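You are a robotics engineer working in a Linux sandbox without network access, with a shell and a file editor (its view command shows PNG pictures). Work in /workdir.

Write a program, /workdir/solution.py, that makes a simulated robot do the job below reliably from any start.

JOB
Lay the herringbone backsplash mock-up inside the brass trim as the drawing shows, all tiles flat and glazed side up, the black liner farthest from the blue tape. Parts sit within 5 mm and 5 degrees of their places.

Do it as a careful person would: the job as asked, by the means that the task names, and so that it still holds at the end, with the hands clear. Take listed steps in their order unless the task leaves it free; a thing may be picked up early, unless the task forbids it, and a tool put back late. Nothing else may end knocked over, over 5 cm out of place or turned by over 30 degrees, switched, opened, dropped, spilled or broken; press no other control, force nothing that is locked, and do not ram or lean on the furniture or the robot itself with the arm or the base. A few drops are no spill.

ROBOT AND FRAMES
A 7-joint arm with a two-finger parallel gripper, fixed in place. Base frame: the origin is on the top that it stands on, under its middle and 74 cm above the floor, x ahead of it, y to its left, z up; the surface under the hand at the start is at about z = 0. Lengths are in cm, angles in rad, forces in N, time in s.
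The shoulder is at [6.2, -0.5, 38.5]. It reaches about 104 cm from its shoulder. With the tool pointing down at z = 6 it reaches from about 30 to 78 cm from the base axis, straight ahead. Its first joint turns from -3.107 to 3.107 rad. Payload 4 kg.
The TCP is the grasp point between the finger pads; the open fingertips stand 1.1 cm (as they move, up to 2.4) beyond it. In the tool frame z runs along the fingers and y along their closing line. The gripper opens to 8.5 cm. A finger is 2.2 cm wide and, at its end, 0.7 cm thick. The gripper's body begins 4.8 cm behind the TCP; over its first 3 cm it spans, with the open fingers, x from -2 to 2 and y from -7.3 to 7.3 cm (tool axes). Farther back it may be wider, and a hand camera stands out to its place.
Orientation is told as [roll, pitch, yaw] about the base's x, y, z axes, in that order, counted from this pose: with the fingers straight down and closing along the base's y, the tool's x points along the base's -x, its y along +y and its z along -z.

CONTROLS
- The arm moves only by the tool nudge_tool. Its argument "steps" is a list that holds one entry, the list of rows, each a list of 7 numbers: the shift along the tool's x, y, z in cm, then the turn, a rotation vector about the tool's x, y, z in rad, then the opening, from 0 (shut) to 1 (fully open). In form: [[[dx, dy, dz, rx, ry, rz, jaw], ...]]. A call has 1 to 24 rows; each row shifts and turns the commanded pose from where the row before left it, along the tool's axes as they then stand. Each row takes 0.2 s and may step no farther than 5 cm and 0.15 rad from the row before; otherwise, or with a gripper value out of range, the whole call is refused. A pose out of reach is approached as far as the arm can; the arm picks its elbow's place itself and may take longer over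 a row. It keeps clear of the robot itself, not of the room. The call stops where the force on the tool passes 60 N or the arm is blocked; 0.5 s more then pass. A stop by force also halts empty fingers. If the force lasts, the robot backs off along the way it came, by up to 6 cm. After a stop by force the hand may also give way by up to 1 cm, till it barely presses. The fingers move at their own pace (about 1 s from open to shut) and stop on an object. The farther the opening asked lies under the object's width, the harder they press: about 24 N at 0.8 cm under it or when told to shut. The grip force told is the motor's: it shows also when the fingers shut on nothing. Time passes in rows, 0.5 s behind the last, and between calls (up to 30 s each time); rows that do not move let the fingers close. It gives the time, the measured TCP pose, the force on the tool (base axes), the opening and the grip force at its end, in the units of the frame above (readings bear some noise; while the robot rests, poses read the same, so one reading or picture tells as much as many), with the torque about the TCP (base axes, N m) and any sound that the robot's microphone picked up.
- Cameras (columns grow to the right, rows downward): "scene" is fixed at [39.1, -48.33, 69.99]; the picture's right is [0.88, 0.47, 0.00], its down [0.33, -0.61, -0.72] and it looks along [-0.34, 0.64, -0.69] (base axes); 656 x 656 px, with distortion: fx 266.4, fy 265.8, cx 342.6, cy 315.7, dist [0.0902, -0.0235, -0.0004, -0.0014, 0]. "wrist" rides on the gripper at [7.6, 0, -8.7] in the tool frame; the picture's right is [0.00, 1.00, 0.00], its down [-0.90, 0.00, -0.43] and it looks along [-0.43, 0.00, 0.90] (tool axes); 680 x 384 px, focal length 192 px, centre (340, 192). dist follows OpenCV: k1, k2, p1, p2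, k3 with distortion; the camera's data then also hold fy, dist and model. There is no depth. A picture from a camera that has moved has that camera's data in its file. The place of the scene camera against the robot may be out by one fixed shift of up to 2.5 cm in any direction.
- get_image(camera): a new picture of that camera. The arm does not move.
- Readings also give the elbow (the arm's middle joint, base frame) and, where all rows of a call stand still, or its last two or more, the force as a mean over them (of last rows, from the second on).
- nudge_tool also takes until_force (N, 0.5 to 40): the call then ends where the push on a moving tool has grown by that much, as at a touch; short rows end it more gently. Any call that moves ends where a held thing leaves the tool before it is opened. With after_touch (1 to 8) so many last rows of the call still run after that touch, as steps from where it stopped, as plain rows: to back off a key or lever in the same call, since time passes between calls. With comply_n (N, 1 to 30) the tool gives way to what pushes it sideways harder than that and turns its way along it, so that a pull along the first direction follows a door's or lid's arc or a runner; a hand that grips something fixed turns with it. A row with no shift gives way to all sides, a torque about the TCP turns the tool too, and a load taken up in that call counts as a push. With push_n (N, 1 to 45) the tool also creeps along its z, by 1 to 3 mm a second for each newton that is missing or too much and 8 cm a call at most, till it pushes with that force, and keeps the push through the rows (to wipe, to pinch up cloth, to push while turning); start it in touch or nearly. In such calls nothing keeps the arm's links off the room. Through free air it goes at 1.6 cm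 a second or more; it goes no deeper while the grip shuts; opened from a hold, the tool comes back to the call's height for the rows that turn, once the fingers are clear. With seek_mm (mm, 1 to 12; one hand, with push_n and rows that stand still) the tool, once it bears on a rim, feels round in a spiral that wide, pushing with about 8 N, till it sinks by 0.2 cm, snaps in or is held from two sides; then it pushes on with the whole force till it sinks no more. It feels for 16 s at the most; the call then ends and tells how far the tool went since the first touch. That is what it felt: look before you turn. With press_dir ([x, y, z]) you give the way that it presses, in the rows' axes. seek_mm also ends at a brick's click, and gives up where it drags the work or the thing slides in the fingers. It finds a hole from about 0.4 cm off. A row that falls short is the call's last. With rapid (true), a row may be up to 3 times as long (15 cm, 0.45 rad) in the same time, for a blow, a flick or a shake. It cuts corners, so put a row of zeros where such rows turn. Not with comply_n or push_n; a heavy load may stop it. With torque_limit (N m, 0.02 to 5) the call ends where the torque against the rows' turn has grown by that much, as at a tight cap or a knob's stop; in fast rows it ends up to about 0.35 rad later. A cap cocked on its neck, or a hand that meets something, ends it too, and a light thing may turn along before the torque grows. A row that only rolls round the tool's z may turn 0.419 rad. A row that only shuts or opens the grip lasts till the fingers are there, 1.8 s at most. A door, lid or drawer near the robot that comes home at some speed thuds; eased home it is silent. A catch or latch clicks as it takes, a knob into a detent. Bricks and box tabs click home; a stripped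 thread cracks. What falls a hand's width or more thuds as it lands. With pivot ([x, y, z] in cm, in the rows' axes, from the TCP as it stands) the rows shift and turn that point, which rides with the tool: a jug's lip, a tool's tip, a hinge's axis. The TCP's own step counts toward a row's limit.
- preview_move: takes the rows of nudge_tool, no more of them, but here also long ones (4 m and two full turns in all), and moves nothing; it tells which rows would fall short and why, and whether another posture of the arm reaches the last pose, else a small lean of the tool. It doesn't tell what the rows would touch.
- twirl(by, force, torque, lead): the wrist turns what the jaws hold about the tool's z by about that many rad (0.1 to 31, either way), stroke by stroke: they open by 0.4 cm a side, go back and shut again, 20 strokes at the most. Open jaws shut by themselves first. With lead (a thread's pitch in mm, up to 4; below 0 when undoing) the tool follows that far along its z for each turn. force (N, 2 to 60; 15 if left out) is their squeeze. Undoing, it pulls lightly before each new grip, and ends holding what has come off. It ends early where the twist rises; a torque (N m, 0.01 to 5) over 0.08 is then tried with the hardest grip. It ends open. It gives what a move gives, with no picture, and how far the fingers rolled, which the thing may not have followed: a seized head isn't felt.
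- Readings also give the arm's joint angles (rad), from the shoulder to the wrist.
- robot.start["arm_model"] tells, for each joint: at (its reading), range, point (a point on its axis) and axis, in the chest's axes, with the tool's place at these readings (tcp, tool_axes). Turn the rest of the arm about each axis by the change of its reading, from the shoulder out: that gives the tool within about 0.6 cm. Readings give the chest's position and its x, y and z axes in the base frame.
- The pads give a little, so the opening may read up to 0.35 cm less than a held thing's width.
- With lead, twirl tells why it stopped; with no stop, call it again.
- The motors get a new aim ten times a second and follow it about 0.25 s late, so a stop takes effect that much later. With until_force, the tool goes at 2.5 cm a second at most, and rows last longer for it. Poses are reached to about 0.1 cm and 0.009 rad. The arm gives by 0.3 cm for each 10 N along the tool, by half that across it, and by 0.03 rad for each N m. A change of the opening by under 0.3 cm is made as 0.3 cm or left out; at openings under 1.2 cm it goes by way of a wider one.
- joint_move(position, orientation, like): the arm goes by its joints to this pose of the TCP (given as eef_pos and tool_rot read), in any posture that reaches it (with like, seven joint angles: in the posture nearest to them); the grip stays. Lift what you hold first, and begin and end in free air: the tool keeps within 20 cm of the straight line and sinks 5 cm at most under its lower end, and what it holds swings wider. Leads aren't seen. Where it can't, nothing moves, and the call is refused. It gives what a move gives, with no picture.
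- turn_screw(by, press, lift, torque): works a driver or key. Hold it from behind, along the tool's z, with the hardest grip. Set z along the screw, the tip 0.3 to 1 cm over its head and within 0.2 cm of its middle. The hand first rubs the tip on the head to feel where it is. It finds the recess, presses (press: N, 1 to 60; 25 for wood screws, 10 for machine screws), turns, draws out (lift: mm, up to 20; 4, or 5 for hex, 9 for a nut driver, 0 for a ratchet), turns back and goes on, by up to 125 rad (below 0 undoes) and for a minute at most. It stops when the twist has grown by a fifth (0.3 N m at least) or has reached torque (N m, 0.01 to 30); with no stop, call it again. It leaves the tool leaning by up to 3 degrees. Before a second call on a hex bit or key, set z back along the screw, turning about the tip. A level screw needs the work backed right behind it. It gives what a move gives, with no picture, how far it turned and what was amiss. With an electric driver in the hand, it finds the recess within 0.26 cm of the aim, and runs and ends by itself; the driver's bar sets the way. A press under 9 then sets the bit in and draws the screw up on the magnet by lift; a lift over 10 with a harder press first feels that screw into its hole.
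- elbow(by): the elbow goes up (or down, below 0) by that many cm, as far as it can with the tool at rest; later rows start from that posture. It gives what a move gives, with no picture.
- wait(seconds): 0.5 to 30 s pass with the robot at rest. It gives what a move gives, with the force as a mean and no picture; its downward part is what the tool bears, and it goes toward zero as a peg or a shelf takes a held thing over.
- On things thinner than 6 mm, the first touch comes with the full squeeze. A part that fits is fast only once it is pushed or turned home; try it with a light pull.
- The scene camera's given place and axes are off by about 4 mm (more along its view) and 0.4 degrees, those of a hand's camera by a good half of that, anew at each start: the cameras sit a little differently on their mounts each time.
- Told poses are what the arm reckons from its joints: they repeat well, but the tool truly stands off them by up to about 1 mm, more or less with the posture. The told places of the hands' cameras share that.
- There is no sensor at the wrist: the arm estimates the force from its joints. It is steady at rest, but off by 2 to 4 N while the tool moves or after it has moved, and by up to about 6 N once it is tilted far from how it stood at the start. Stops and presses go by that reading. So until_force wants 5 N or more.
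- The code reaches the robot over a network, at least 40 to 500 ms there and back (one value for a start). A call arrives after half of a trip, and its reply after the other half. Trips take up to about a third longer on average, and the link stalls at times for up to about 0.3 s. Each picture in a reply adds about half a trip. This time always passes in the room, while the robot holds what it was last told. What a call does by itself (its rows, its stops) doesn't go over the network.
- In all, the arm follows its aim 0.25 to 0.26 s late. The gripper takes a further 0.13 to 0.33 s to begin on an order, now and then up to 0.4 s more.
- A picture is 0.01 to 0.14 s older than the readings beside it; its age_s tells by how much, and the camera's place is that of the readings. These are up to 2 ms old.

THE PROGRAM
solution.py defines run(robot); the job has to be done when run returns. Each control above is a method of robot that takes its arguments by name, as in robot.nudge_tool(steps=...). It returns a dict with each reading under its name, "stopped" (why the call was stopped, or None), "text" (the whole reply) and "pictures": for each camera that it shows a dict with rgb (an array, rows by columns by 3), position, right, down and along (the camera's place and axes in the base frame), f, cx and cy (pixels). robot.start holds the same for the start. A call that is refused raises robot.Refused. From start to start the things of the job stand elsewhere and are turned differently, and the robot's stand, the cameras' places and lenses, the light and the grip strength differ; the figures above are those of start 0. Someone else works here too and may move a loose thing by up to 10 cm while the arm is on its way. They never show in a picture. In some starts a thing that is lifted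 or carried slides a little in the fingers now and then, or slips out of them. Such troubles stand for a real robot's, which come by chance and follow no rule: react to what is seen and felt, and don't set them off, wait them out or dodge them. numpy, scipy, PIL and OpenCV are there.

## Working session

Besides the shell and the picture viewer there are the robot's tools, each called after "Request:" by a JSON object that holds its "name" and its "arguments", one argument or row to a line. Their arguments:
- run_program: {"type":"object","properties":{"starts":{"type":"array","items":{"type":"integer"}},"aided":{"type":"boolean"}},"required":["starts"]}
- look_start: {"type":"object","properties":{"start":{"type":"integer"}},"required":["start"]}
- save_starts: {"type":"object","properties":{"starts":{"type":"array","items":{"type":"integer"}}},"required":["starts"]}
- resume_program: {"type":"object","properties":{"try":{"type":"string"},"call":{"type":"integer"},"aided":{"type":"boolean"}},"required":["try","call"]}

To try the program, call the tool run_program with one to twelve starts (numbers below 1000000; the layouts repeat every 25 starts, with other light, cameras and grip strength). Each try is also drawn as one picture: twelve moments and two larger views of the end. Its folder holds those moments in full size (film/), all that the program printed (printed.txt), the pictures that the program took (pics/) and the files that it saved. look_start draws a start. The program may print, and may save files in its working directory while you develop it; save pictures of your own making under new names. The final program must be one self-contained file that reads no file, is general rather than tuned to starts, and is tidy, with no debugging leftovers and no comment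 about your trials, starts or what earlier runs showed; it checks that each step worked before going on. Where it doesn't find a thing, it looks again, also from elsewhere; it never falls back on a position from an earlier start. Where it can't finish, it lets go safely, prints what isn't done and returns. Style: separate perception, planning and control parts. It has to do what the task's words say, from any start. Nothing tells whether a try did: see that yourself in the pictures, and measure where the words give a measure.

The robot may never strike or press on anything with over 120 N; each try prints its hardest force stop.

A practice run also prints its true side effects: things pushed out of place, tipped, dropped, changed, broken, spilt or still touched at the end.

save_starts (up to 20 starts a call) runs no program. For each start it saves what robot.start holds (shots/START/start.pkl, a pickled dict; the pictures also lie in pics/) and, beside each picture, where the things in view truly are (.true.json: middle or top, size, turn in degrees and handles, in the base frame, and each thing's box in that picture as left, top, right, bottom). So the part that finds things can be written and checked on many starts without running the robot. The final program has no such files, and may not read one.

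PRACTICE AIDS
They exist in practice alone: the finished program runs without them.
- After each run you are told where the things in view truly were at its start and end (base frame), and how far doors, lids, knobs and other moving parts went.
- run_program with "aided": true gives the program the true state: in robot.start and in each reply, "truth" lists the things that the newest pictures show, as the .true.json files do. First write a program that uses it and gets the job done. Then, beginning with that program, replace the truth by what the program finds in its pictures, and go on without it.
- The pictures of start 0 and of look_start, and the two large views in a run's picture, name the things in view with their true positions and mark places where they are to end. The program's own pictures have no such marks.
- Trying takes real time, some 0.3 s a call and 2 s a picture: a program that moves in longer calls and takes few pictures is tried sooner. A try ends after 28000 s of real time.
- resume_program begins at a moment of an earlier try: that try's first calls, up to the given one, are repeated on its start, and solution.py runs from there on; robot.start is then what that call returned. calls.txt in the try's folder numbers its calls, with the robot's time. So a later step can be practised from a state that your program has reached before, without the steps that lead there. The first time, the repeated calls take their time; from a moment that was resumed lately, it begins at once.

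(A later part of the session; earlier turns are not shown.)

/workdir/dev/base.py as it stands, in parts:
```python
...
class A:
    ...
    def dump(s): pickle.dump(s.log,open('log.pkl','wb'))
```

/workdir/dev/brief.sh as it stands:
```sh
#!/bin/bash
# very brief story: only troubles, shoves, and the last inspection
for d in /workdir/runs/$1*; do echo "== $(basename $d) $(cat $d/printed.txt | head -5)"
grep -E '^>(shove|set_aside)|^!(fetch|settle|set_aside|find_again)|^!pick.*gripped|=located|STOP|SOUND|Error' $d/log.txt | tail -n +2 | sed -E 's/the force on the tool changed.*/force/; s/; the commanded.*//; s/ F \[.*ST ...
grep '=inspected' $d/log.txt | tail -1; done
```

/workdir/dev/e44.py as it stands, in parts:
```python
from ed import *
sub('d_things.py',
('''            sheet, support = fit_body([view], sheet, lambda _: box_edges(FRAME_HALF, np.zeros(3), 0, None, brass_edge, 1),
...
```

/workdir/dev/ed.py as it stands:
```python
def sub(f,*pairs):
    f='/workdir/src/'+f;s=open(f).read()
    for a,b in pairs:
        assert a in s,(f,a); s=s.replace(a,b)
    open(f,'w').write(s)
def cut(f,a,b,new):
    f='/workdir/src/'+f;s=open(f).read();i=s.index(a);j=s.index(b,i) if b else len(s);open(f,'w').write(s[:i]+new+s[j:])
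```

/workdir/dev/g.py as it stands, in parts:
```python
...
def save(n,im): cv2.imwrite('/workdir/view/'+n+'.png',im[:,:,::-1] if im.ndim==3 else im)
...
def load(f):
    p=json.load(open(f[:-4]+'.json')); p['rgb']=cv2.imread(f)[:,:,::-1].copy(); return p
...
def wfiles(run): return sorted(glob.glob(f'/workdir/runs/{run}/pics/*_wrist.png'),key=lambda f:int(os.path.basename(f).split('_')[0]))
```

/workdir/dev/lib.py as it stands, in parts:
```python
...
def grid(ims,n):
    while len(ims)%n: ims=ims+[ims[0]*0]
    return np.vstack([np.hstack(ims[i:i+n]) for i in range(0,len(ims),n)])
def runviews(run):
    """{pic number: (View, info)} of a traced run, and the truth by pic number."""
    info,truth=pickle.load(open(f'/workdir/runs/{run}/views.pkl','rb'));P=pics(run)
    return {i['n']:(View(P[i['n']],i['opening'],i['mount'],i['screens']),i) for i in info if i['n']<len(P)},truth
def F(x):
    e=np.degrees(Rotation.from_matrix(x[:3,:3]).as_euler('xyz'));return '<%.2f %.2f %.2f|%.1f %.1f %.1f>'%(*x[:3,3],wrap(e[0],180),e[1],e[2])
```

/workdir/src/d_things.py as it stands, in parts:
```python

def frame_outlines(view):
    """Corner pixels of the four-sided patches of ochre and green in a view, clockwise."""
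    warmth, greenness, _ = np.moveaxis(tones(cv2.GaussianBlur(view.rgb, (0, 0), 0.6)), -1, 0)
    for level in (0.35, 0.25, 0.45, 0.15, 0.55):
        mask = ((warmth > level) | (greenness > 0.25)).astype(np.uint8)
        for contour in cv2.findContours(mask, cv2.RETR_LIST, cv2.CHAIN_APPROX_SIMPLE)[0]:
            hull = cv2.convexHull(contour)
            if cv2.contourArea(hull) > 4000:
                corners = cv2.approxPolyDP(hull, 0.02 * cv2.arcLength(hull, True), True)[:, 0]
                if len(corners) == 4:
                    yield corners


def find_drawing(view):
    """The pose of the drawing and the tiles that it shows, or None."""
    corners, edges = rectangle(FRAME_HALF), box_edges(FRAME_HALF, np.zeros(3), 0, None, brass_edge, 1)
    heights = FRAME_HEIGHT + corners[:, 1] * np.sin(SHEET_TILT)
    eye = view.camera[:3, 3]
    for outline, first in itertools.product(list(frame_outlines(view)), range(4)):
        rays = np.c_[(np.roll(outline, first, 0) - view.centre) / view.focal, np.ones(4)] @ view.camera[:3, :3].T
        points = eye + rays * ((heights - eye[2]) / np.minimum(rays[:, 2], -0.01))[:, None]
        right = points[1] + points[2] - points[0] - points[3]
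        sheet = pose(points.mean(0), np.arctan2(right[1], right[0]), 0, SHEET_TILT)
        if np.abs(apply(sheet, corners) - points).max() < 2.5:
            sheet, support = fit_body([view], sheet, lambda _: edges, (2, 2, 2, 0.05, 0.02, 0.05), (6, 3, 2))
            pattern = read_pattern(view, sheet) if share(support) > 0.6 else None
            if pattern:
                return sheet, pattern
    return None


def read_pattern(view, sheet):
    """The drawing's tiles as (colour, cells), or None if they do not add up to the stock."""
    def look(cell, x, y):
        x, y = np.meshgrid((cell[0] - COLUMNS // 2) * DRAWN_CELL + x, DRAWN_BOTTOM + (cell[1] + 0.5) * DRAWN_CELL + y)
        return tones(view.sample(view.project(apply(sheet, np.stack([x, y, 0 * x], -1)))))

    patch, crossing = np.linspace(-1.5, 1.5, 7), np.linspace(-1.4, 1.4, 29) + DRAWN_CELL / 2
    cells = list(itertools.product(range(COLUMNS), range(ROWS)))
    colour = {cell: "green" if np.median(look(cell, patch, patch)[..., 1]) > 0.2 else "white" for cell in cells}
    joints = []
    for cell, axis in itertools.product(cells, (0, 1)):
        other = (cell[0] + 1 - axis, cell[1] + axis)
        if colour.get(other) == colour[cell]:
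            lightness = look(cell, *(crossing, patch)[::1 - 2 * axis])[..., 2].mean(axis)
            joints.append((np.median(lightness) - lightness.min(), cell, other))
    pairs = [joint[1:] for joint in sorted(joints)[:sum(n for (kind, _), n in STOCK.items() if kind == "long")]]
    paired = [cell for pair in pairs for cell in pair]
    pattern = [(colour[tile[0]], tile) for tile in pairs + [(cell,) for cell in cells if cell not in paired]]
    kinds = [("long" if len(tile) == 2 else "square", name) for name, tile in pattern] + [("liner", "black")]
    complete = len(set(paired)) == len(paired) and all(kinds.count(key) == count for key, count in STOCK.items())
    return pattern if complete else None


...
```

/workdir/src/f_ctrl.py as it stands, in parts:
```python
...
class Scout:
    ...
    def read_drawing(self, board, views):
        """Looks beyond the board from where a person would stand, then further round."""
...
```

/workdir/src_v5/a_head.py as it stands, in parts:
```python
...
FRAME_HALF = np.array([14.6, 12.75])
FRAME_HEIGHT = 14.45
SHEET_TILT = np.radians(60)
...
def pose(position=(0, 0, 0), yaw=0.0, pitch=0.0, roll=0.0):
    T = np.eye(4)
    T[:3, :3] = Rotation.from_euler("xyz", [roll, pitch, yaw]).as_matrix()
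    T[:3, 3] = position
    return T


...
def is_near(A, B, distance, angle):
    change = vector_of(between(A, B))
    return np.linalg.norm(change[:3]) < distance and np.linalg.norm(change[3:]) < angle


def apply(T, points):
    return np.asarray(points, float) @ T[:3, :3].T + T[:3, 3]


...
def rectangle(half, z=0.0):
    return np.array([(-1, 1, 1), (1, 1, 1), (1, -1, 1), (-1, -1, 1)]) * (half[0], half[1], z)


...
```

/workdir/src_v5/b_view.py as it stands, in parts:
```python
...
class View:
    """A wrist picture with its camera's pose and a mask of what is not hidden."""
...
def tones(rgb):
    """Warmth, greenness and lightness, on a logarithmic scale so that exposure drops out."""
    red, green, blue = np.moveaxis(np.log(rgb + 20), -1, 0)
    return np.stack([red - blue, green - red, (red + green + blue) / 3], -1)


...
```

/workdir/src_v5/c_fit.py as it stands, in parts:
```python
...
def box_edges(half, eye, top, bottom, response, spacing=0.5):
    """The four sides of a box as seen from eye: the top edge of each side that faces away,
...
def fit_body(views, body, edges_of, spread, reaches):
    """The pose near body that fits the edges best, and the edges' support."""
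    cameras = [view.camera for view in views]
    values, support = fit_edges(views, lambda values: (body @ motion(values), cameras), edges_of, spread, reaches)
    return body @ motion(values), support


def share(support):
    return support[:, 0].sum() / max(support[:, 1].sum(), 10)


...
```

View /workdir/view/a.png

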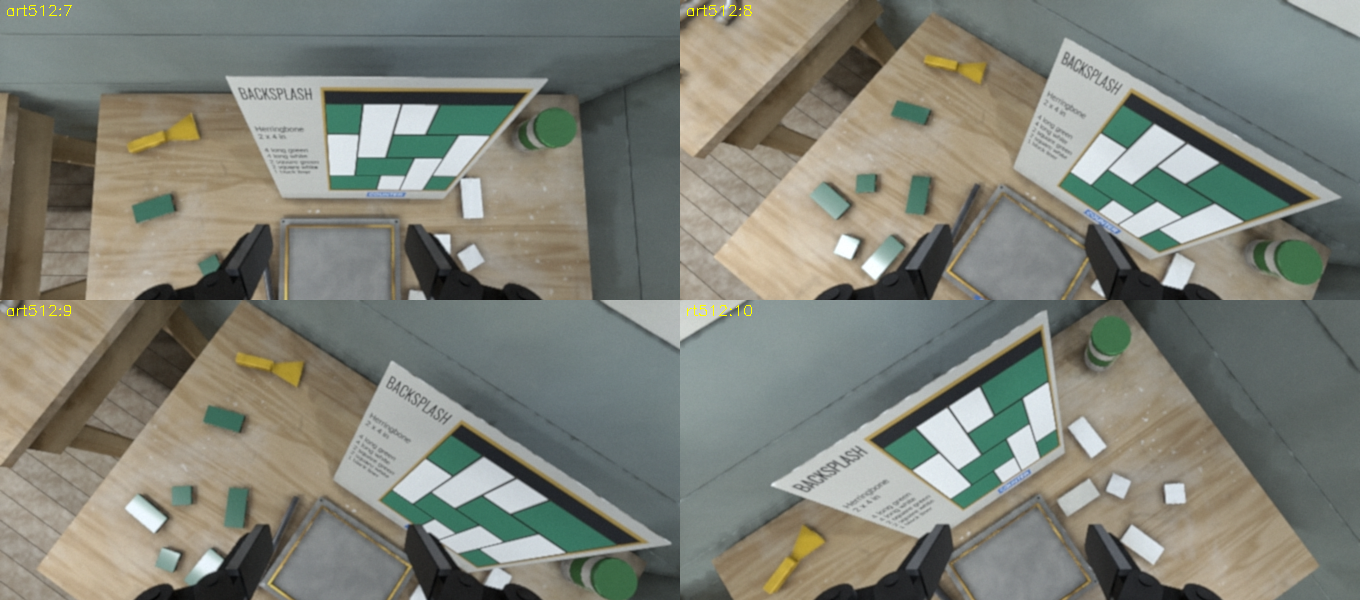

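```bash
cd /workdir/dev; cat > t34.py <<'E'
from lib import *
V,_=runviews('038_start512')
for n in sorted(V)[6:]:
    view=V[n][0]
    corners,edges=rectangle(FRAME_HALF),box_edges(FRAME_HALF,np.zeros(3),0,None,brass_edge,1)
    heights=FRAME_HEIGHT+corners[:,1]*np.sin(SHEET_TILT);eye=view.camera[:3,3]
    O=list(frame_outlines(view));print(n,len(O),[o.tolist() for o in O[:2]])
    for outline,first in itertools.product(O,range(4)):
        rays=np.c_[(np.roll(outline,first,0)-view.centre)/view.focal,np.ones(4)]@view.camera[:3,:3].T
        points=eye+rays*((heights-eye[2])/np.minimum(rays[:,2],-0.01))[:,None]
        right=points[1]+points[2]-points[0]-points[3]
        sheet=pose(points.mean(0),np.arctan2(right[1],right[0]),0,SHEET_TILT)
        e=np.abs(apply(sheet,corners)-points).max()
        if e<5:
            s2,support=fit_body([view],sheet,lambda _:edges,(2,2,2,0.05,0.02,0.05),(6,3,2))
            print('   ',round(e,1),F(s2),round(share(support),2),bool(read_pattern(view,s2)))
view=V[7][0];T=tones(cv2.GaussianBlur(view.rgb,(0,0),0.6))
print(np.round(T[82:96,430,0],2));print(np.round(T[140,318:334,0],2));print(np.round(T[95:108,420,0],2))
ims=[]
for level in (0.35,0.25,0.15,0.05):
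    ims.append(np.repeat((((T[...,0]>level)|(T[...,1]>.25))*255).astype(np.uint8)[:260,:,None],3,2))
save('a',grid(ims,2))
E
python3 t34.py | cut -c1-170
```

```text
7 4 [[[325, 134], [322, 88], [530, 90], [516, 105]], [[393, 226], [394, 321], [284, 321], [287, 226]]]
8 4 [[[427, 121], [453, 90], [636, 198], [611, 206]], [[379, 230], [309, 300], [266, 270], [321, 193]]]
9 1 [[[410, 170], [463, 121], [645, 242], [614, 246]]]
10 3 [[[362, 28], [364, 48], [218, 162], [186, 140]], [[360, 34], [291, 186], [272, 200], [193, 141]]]
    3.7 <33.24 -49.78 14.29|59.1 0.6 -134.6> 0.99 True
11 4 [[[419, 218], [611, 306], [654, 383], [615, 383]], [[369, 189], [405, 296], [317, 325], [360, 191]]]
12 3 [[[369, 197], [403, 306], [329, 329], [320, 211]], [[425, 228], [576, 207], [659, 383], [483, 286]]]
13 0 []
14 3 [[[310, 188], [340, 196], [366, 323], [275, 295]], [[195, 50], [209, 63], [208, 229], [96, 209]]]
15 2 [[[177, 58], [193, 70], [164, 246], [86, 244]], [[310, 195], [398, 221], [351, 327], [277, 304]]]
16 2 [[[160, 83], [192, 101], [131, 282], [86, 289]], [[309, 208], [399, 233], [376, 324], [279, 314]]]
[-0.03 -0.03 -0.03 -0.02  0.01  0.1   0.25  0.41  0.48  0.44  0.3   0.09
 -0.06 -0.1 ]
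[-0.01 -0.01 -0.01 -0.    0.02  0.09  0.2   0.29  0.26  0.12  0.01 -0.03
 -0.04 -0.05 -0.05 -0.05]
[-0.11 -0.12 -0.12 -0.11 -0.12 -0.12 -0.13 -0.11 -0.08 -0.06 -0.05 -0.05
 -0.06]
```

View /workdir/view/a.png

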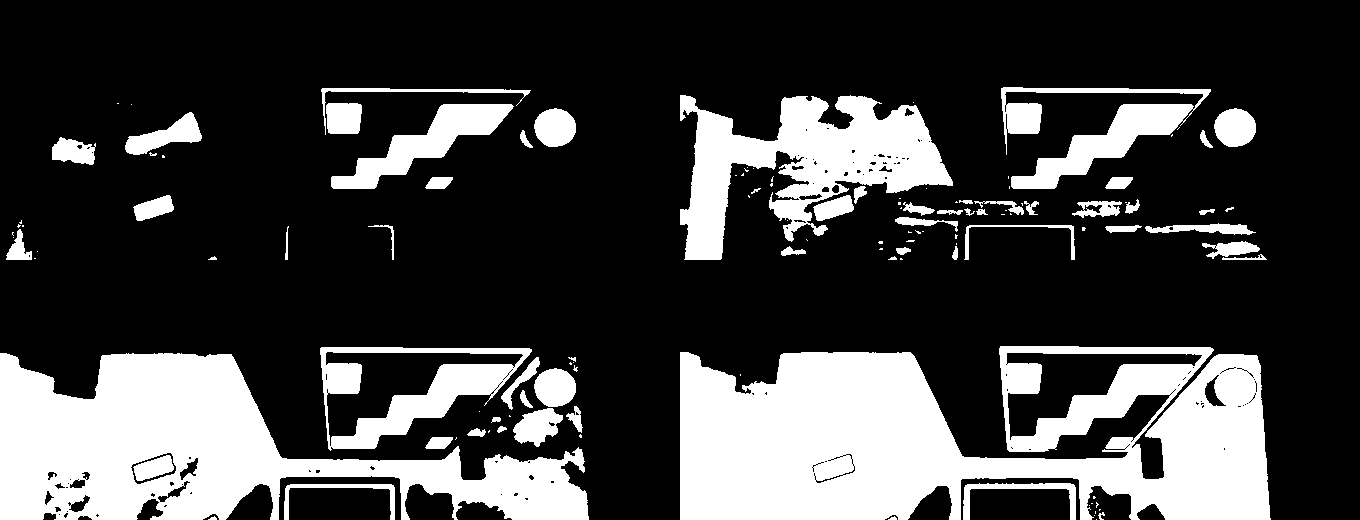

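```bash
cd /workdir/dev; cat > t35.py <<'E'
from lib import *
import os,re
if not os.path.exists('drawviews.pkl'):
    D=[];seen=set()
    for run in sorted(glob.glob('/workdir/runs/0[2-9]*'))[::-1]:
        name=os.path.basename(run);st=name.split('start')[1]
        if st in seen or not os.path.exists(run+'/views.pkl'): continue
        L=open(run+'/log.txt').read()
        m=re.search(r'>read_drawing.*?pic (\d+)',L,re.S)
        if not m: continue
        n=int(m[1]);info,_=pickle.load(open(run+'/views.pkl','rb'));i=[x for x in info if x['n']==n][0]
        D.append((name,load(wfiles(name)[n]),i['mount']));seen.add(st)
    pickle.dump(D,open('drawviews.pkl','wb'))
D=pickle.load(open('drawviews.pkl','rb'));print(len(D))
rng=np.random.default_rng(0)
for label,blur,gain in (('plain',0,(1,1,1)),('blur1',1.0,(1,1,1)),('cool',.6,(.88,1,1.12)),('warm',.6,(1.12,1,.85)),('dark',.6,(.55,.55,.55)),('bright',.6,(1.35,1.35,1.35))):
    bad=[];t=time.time()
    for name,p,mount in D:
        ref=find_drawing(View(p,8.5,mount))
        q=dict(p);im=p['rgb'].astype(np.float32)
        if blur: im=cv2.GaussianBlur(im,(0,0),blur)+rng.normal(0,2,im.shape)
        q['rgb']=np.clip(im*gain,0,255).astype(np.uint8)
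        r=find_drawing(View(q,8.5,mount))
        if not r: bad.append(name[-3:])
        elif ref and (sorted(r[1])!=sorted(ref[1]) or not is_near(r[0],ref[0],1.5,.05)): bad.append('WRONG'+name[-3:])
    print(label,len(bad),' '.join(bad[:14]),'%.0fs'%(time.time()-t),flush=True)
E
python3 t35.py
```

```text
43
plain 3 512 505 417 3s
blur1 18 514 512 511 500 542 504 502 WRONG517 506 505 WRONG415 WRONG410 417 414 3s
cool 31 533 514 512 511 500 542 522 515 509 504 502 501 510 506 3s
warm 6 512 511 509 307 417 320 4s
dark 6 512 511 500 506 505 312 3s
bright 6 512 511 542 502 505 417 4s
```

```bash
cd /workdir/dev; cat > e45.py <<'E'
from ed import *
cut('d_things.py','def frame_outlines','def find_drawing','''def frame_outlines(view):
    """Corner pixels, clockwise, of the four-sided patches in a view that are less blue than the paper round them,
    as ochre, green and black all are."""
    blue = np.log(view.rgb[..., 2] + 20)
    paper = cv2.morphologyEx(blue, cv2.MORPH_CLOSE, np.ones((9, 9), np.uint8))
    lines = paper - blue
    for level, depth in itertools.product(np.arange(4.4, 5.6, 0.1), (0.25, 0.12)):
        mask = ((blue < level) | (lines > depth)).astype(np.uint8)
        for contour in cv2.findContours(mask, cv2.RETR_LIST, cv2.CHAIN_APPROX_SIMPLE)[0]:
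            hull = cv2.convexHull(contour)
            if cv2.contourArea(hull) > 4000:
                corners = cv2.approxPolyDP(hull, 0.02 * cv2.arcLength(hull, True), True)[:, 0]
                if len(corners) == 4:
                    yield corners


''')
E
cp ../src/d_things.py /tmp/d_old.py; python3 e45.py; sed -i "s/bad.append('WRONG'+name\[-3:\])/bad.append(('PAT' if sorted(r[1])!=sorted(ref[1]) else 'POSE')+name[-3:])/" t35.py; python3 t35.py
```

```text
43
plain 0  11s
blur1 3 POSE513 POSE508 POSE307 13s
cool 0  14s
warm 3 POSE505 POSE319 POSE308 13s
dark 0  12s
bright 1 POSE510 16s
```

```bash
cd /workdir/dev; cat > t36.py <<'E'
from lib import *
D={d[0][-3:]:d for d in pickle.load(open('drawviews.pkl','rb'))}
rng=np.random.default_rng(0)
for k,blur,gain in (('513',1,1),('508',1,1),('505',.6,(1.12,1,.85)),('510',.6,1.35),('512',0,1)):
    name,p,mount=D[k]
    for degrade in (0,1):
        q=dict(p);im=p['rgb'].astype(np.float32)
        if degrade and blur: q['rgb']=np.clip((cv2.GaussianBlur(im,(0,0),blur)+rng.normal(0,2,im.shape))*gain,0,255).astype(np.uint8)
        view=View(q,8.5,mount)
        corners,edges=rectangle(FRAME_HALF),box_edges(FRAME_HALF,np.zeros(3),0,None,brass_edge,1)
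        heights=FRAME_HEIGHT+corners[:,1]*np.sin(SHEET_TILT);eye=view.camera[:3,3];out=[]
        for outline,first in itertools.product(list(frame_outlines(view)),range(4)):
            rays=np.c_[(np.roll(outline,first,0)-view.centre)/view.focal,np.ones(4)]@view.camera[:3,:3].T
            points=eye+rays*((heights-eye[2])/np.minimum(rays[:,2],-0.01))[:,None]
            right=points[1]+points[2]-points[0]-points[3]
            sheet=pose(points.mean(0),np.arctan2(right[1],right[0]),0,SHEET_TILT)
            e=np.abs(apply(sheet,corners)-points).max()
            if e<2.5:
                s2,support=fit_body([view],sheet,lambda _:edges,(2,2,2,0.05,0.02,0.05),(6,3,2))
                out.append('%.1f %s %.2f %d'%(e,F(s2),share(support),bool(read_pattern(view,s2))))
        print(k,degrade,len(out),' ; '.join(out[:2]+out[-1:]))
E
python3 t36.py
```

```text
513 0 18 0.4 <54.44 -27.73 14.52|59.5 0.0 -130.8> 1.00 1 ; 0.3 <54.44 -27.73 14.52|59.4 0.0 -130.8> 1.00 1 ; 0.1 <54.45 -27.72 14.52|59.4 -0.0 -130.8> 1.00 1
513 1 18 1.7 <54.65 -27.88 15.73|56.3 0.1 -130.8> 0.88 1 ; 0.7 <54.38 -27.66 14.66|59.5 0.0 -130.8> 1.00 1 ; 0.2 <54.40 -27.64 14.65|59.5 -0.1 -130.9> 1.00 1
508 0 16 0.6 <55.99 6.65 14.61|59.7 -0.1 -90.4> 1.00 1 ; 0.3 <56.00 6.63 14.60|59.7 0.0 -90.3> 1.00 1 ; 0.2 <56.00 6.63 14.60|59.7 0.0 -90.3> 1.00 1
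508 1 16 1.6 <56.26 6.68 15.85|56.8 -0.2 -90.6> 0.88 1 ; 0.5 <55.92 6.58 14.75|59.4 0.1 -90.0> 1.00 1 ; 0.1 <55.93 6.57 14.74|59.4 0.2 -89.9> 1.00 1
505 0 16 1.4 <35.20 -50.89 14.55|59.4 0.2 -132.6> 1.00 1 ; 0.5 <35.22 -50.89 14.50|59.4 0.1 -132.8> 1.00 1 ; 0.2 <35.23 -50.89 14.50|59.4 0.1 -132.8> 1.00 1
505 1 13 0.5 <35.18 -50.81 14.63|59.2 -0.0 -132.8> 0.98 1 ; 0.6 <35.18 -50.81 14.63|59.2 -0.0 -132.8> 0.98 1 ; 0.2 <35.19 -50.80 14.61|59.1 -0.1 -132.9> 0.98 1
510 0 16 0.8 <41.79 -46.32 14.45|59.4 -0.2 -121.0> 1.00 1 ; 0.3 <41.79 -46.32 14.45|59.4 -0.3 -121.0> 1.00 1 ; 0.2 <41.79 -46.32 14.45|59.4 -0.3 -121.0> 1.00 1
510 1 24 1.3 <42.10 -46.48 15.47|56.8 -1.4 -121.1> 0.78 1 ; 0.4 <41.78 -46.29 14.51|59.4 -0.3 -121.1> 1.00 1 ; 2.1 <47.79 -36.44 14.33|59.3 -0.8 -121.2> 0.63 0
512 0 16 0.6 <33.30 -49.62 14.43|59.4 0.0 -135.2> 0.97 1 ; 0.6 <33.30 -49.62 14.43|59.4 0.0 -135.2> 0.97 1 ; 0.2 <33.30 -49.63 14.41|59.4 -0.0 -135.3> 0.97 1
512 1 16 0.6 <33.30 -49.62 14.43|59.4 0.0 -135.2> 0.97 1 ; 0.6 <33.30 -49.62 14.43|59.4 0.0 -135.2> 0.97 1 ; 0.2 <33.30 -49.63 14.41|59.4 -0.0 -135.3> 0.97 1
```

```bash
cd /workdir/dev; cat > e46.py <<'E'
from ed import *
cut('d_things.py','def find_drawing','def read_pattern','''def sheet_poses(view):
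    """The rough poses of the drawing that the outlines in a view suggest, the best fitting first."""
    corners, eye, options = rectangle(FRAME_HALF), view.camera[:3, 3], []
    heights = FRAME_HEIGHT + corners[:, 1] * np.sin(SHEET_TILT)
    for outline, first in itertools.product(list(frame_outlines(view)), range(4)):
        rays = np.c_[(np.roll(outline, first, 0) - view.centre) / view.focal, np.ones(4)] @ view.camera[:3, :3].T
        points = eye + rays * ((heights - eye[2]) / np.minimum(rays[:, 2], -0.01))[:, None]
        right = points[1] + points[2] - points[0] - points[3]
        sheet = pose(points.mean(0), np.arctan2(right[1], right[0]), 0, SHEET_TILT)
        options.append((np.abs(apply(sheet, corners) - points).max(), sheet))
    return [sheet for misfit, sheet in sorted(options, key=lambda option: option[0]) if misfit < 3]


def find_drawing(view):
    """The pose of the drawing and the tiles that it shows, or None."""
    edges = box_edges(FRAME_HALF, np.zeros(3), 0, None, brass_edge, 1)
    for rough in sheet_poses(view):
        sheet, support = fit_body([view], rough, lambda _: edges, (2, 2, 2, 0.05, 0.02, 0.05), (6, 3, 2))
        pattern = read_pattern(view, sheet) if share(support) > 0.6 else None
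        if pattern:
            return sheet, pattern
    return None


''')
E
python3 e46.py; sed -i "s/('bright',.6,(1.35,1.35,1.35))/('bright',.6,(1.35,1.35,1.35)),('blur1.5',1.5,(1,1,1)),('green',.6,(.9,1.08,.9)),('pink',.6,(1.08,.92,1.08)),('vdark',.6,(.35,.35,.35))/" t35.py; python3 t35.py; cd ..; dev/brief.sh 038 90 | sed -E 's/#[0-9]+ (nudge|joint) t[0-9]+ [0-9]* ?//g; s/, -?0\.0\]/]/g; s/STOP //g; s/!fetch \(.a part slipped out of the fingers.\);//g; s/(row [0-9]+: )?the held thing left the tool/SLIP/g; s/white/w/g; s/green/g/g; s/-long/L/g; s/-square/S/g; s/shove //g' | cut -c1-1200
```

```text
43
plain 0  11s
blur1 0  10s
cool 0  12s
warm 0  12s
dark 0  11s
bright 0  17s
blur1.5 6 512 502 506 505 307 320 14s
green 1 512 14s
pink 0  10s
vdark 33 514 513 512 507 503 500 542 522 509 508 504 502 510 506 6s
== 038_start500 
gS [-5.56, -0.41];gS [0.06, -0.19];!fetch ('a part has been moved');=located True wS<21.37 -34.07 1.20|0.0 0.0 149.8>;gL [-0.01, -0.17];gL [-0.04, -0.21];>set_aside;wS [-0.07, -0.27];>set_aside;wL [-0.05, -0.24];>set_aside;wL [-0.04, -0.17];>set_aside;gS [-0.06, -0.19];[42.4, 11.28, 5.67] row 10: force;[42.49, 29.24, 5.69] row 12: force
=inspected 0.03,-0.16 0.02,-0.02 -0.03,-0.07 -0.10,-0.07 -0.21,-0.15 -0.04,-0.07 0.04,-0.04 0.07,0.06 -0.01,0.00 -0.06,-0.03 -0.11,-0.06 -0.11,0.03 -0.07,-0.03
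== 038_start503 
gS [-5.56, -0.28];wL [-0.17, 0.05];wS [0.06, -0.21];gL [-0.16, -0.04];=located True gL<35.07 72.73 1.20|0.0 0.0 170.3>;gL [-1.18, -6.9];[33.76, 65.96, 7.1] SLIP;=located True gL<33.99 66.36 1.20|0.0 0.0 170.3>;>set_aside;wS [-0.06, -0.21];2 >set_aside;wL [-0.03, -0.17];gS [-0.27, -0.08];[42.51, 11.01, 5.75] row 10: force;[42.56, 29.08, 5.74] row 11: force
=inspected 0.04,-0.17 0.09,-0.11 0.04,-0.14 -0.01,-0.12 -0.06,-0.19 0.00,-0.10 0.04,-0.09 0.04,-0.04 -0.00,-0.02 -0.02,-0.05 -0.03,-0.15 -0.08,-0.10 0.04,-0.06
== 038_start507 
gS [-7.45, -0.25];wL [-4.46, -0.39];wS [-5.41, -0.47];wS [0.09, -0.3];gL [-0.06, -0.2];gL [-0.16, -0.02];[35.91, -15.38, 7.46] SLIP;=located True wS<38.05 -14.10 1.20|0.0 0.0 125.7>;wS [0.04, -0.18];>set_aside;wL [0.02, -0.21];>set_aside;wL [0.03, -0.22];[19.91, 56.87, 7.08] SLIP;=located True gS<17.90 56.94 1.20|0.0 0.0 -0.0>;[42.33, 0.89, 5.67] row 10: force;[42.28, 18.96, 5.64] row 10: force
=inspected 0.12,-0.17 0.17,-0.08 0.13,-0.14 -0.01,-0.13 -0.07,-0.18 0.09,-0.08 0.11,-0.06 0.12,0.02 0.08,-0.01 0.06,-0.00 0.02,-0.11 -0.03,0.01 0.06,0.02
== 038_start511 
!fetch ('a part has been moved');=located True gL<37.36 2.38 1.20|0.0 0.0 130.8>;gL [-3.5, 4.14];wS [-2.69, 3.03];wS [0.16, 0.09];gL [0.11, 0.14];wL [0.1, 0.19];wL [-0.17, 0.13];>set_aside;gL [-0.08, 0.15];[30.59, -12.92, 3.77] row 1: force;!fetch ('the fingers met something');=located True black-liner<28.71 -11.14 2.00|0.0 0.0 129.3>;>set_aside;[32.7, -27.2, 5.67] row 10: force;[19.96, -39.92, 5.67] row 11: force
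=inspected -0.18,-0.23 -0.11,-0.10 -0.16,-0.14 -0.12,-0.09! -0.07,-0.13 0.04,-0.15 -0.16,-0.04 -0.12,-0.00 -0.09,-0.08! -0.01,-0.12 -0.00,0.02 0.13,-0.04 -0.04,0.01
== 038_start512 Not finished: the drawing could not be read.

== 038_start513 
gS [-3.85, 3.29];wL [-1.53, 1.52];>set_aside;gL [-0.13, 0.24];wL [-0.23, -0.12];>set_aside;wL [-0.15, 0.08];gS [-0.25, 0.13];[37.62, -22.42, 5.68] row 10: force;[50.38, -9.68, 5.67] row 10: force
=inspected 0.05,-0.11 0.16,-0.05 0.04,-0.11 -0.02,-0.04 -0.07,-0.18 -0.01,-0.02 0.10,-0.00 0.13,0.02 0.08,0.07 0.05,0.06 -0.05,-0.13 -0.11,-0.09 0.07,0.03
== 038_start514 
gS [-12.04, -0.41];gS [0.31, -0.06];wL [-4.5, -0.32];wL [0.32, -0.07];wL [0.05, -0.18];wL [-8.08, -0.3];>set_aside;wS [-7.04, -0.39];wS [0.06, -0.2];gL [-2.07, -0.05];>set_aside;!fetch ('a part has been moved');=located True wS<4.71 -15.20 1.20|0.0 0.0 151.7>;>set_aside;wL [-0.07, -0.23];>set_aside;gS [-0.06, -0.19];>set_aside;[37.45, 5.83, 5.68] row 10: force;[37.58, 23.76, 5.68] row 10: force
=inspected 0.17,-0.20 0.19,-0.08 0.14,-0.09 0.10,-0.05 -0.02,-0.13 0.04,-0.08 0.15,0.01 0.13,0.07 0.11,0.05 0.07,0.02 -0.05,-0.02 -0.02,0.07 0.04,0.02
== 038_start533 
gL [-6.51, 0.34];!settle ('a part is not where it was put');=located True gL<25.85 -1.76 2.51|0.0 0.0 114.3>;>set_aside;gL [-6.39, 0.36];gL [0.07, 0.23];wS [-7.59, 0.39];gL [-2.4, 0.07];wL [-4.36, 0.36];wL [0.06, 0.19];gS [-5.52, -0.03];[26.99, 25.43, 7.17] SLIP;=located True gS<26.82 25.42 1.20|0.0 0.0 146.5>;>set_aside;wL [-0.07, 0.23];>set_aside;[42.31, 9.06, 5.65] row 11: force;[42.33, -8.92, 5.66] row 10: force
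=inspected -0.20,-0.13 -0.12,-0.11 -0.18,-0.13 -0.11,-0.07 -0.09,-0.12 0.06,-0.22 -0.17,-0.01 -0.15,0.02 -0.12,-0.04 -0.06,-0.09 -0.13,0.07 -0.04,0.00 -0.05,-0.00
```

```bash
cd /workdir && ls && ls dev src && cat dev/mk.py && wc -l src/*.py
```

```text
dev
pics
runs
shots
solution.py
src
src_v1
src_v2
src_v3
src_v4
src_v5
start0
view
dev:
base.py
boards.pkl
brief.sh
cal0.py
cal1.py
chk.py
core.py
crops.py
drawviews.pkl
e40.py
e41.py
e42.py
e43.py
e44.py
e45.py
e46.py
ed.py
endpic.py
exp_bite.py
exp_f.py
exp_p.py
g.py
grips.py
lay.py
layouts.pkl
lib.py
meas.pkl
mk.py
mkmeas.py
mont.py
mos.py
mount0.npy
pv.py
short.sh
sim.py
sum.sh
t1.py
t10.py
t11.py
t12.py
t13.py
t14.py
t15.py
t16.py
t17.py
t2.py
t20.py
t21.py
t22.py
t23.py
t3.py
t30.py
t31.py
t32.py
t33.py
t34.py
t35.py
t36.py
t4.py
t5.py
t6.py
t7.py
t8.py
t9.py
topv.py
tr.py

src:
a_head.py
b_view.py
c_fit.py
d_things.py
e_plan.py
f_ctrl.py
z_debug.py
z_exp.py
z_fault.py
import glob,sys
F=sorted(glob.glob('/workdir/src/[a-y]_*.py'))+([] if 'final' in sys.argv else ['/workdir/src/z_%s.py'%a for a in sys.argv[1:]]+['/workdir/src/z_debug.py'])
s=''.join(open(f).read() for f in F);compile(s,'solution.py','exec');open('/workdir/solution.py','w').write(s);print(len(s.splitlines()),'lines')
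  179 src/a_head.py
  145 src/b_view.py
  166 src/c_fit.py
  188 src/d_things.py
  522 src/e_plan.py
  593 src/f_ctrl.py
   73 src/z_debug.py
   21 src/z_exp.py
   35 src/z_fault.py
 1922 total
```

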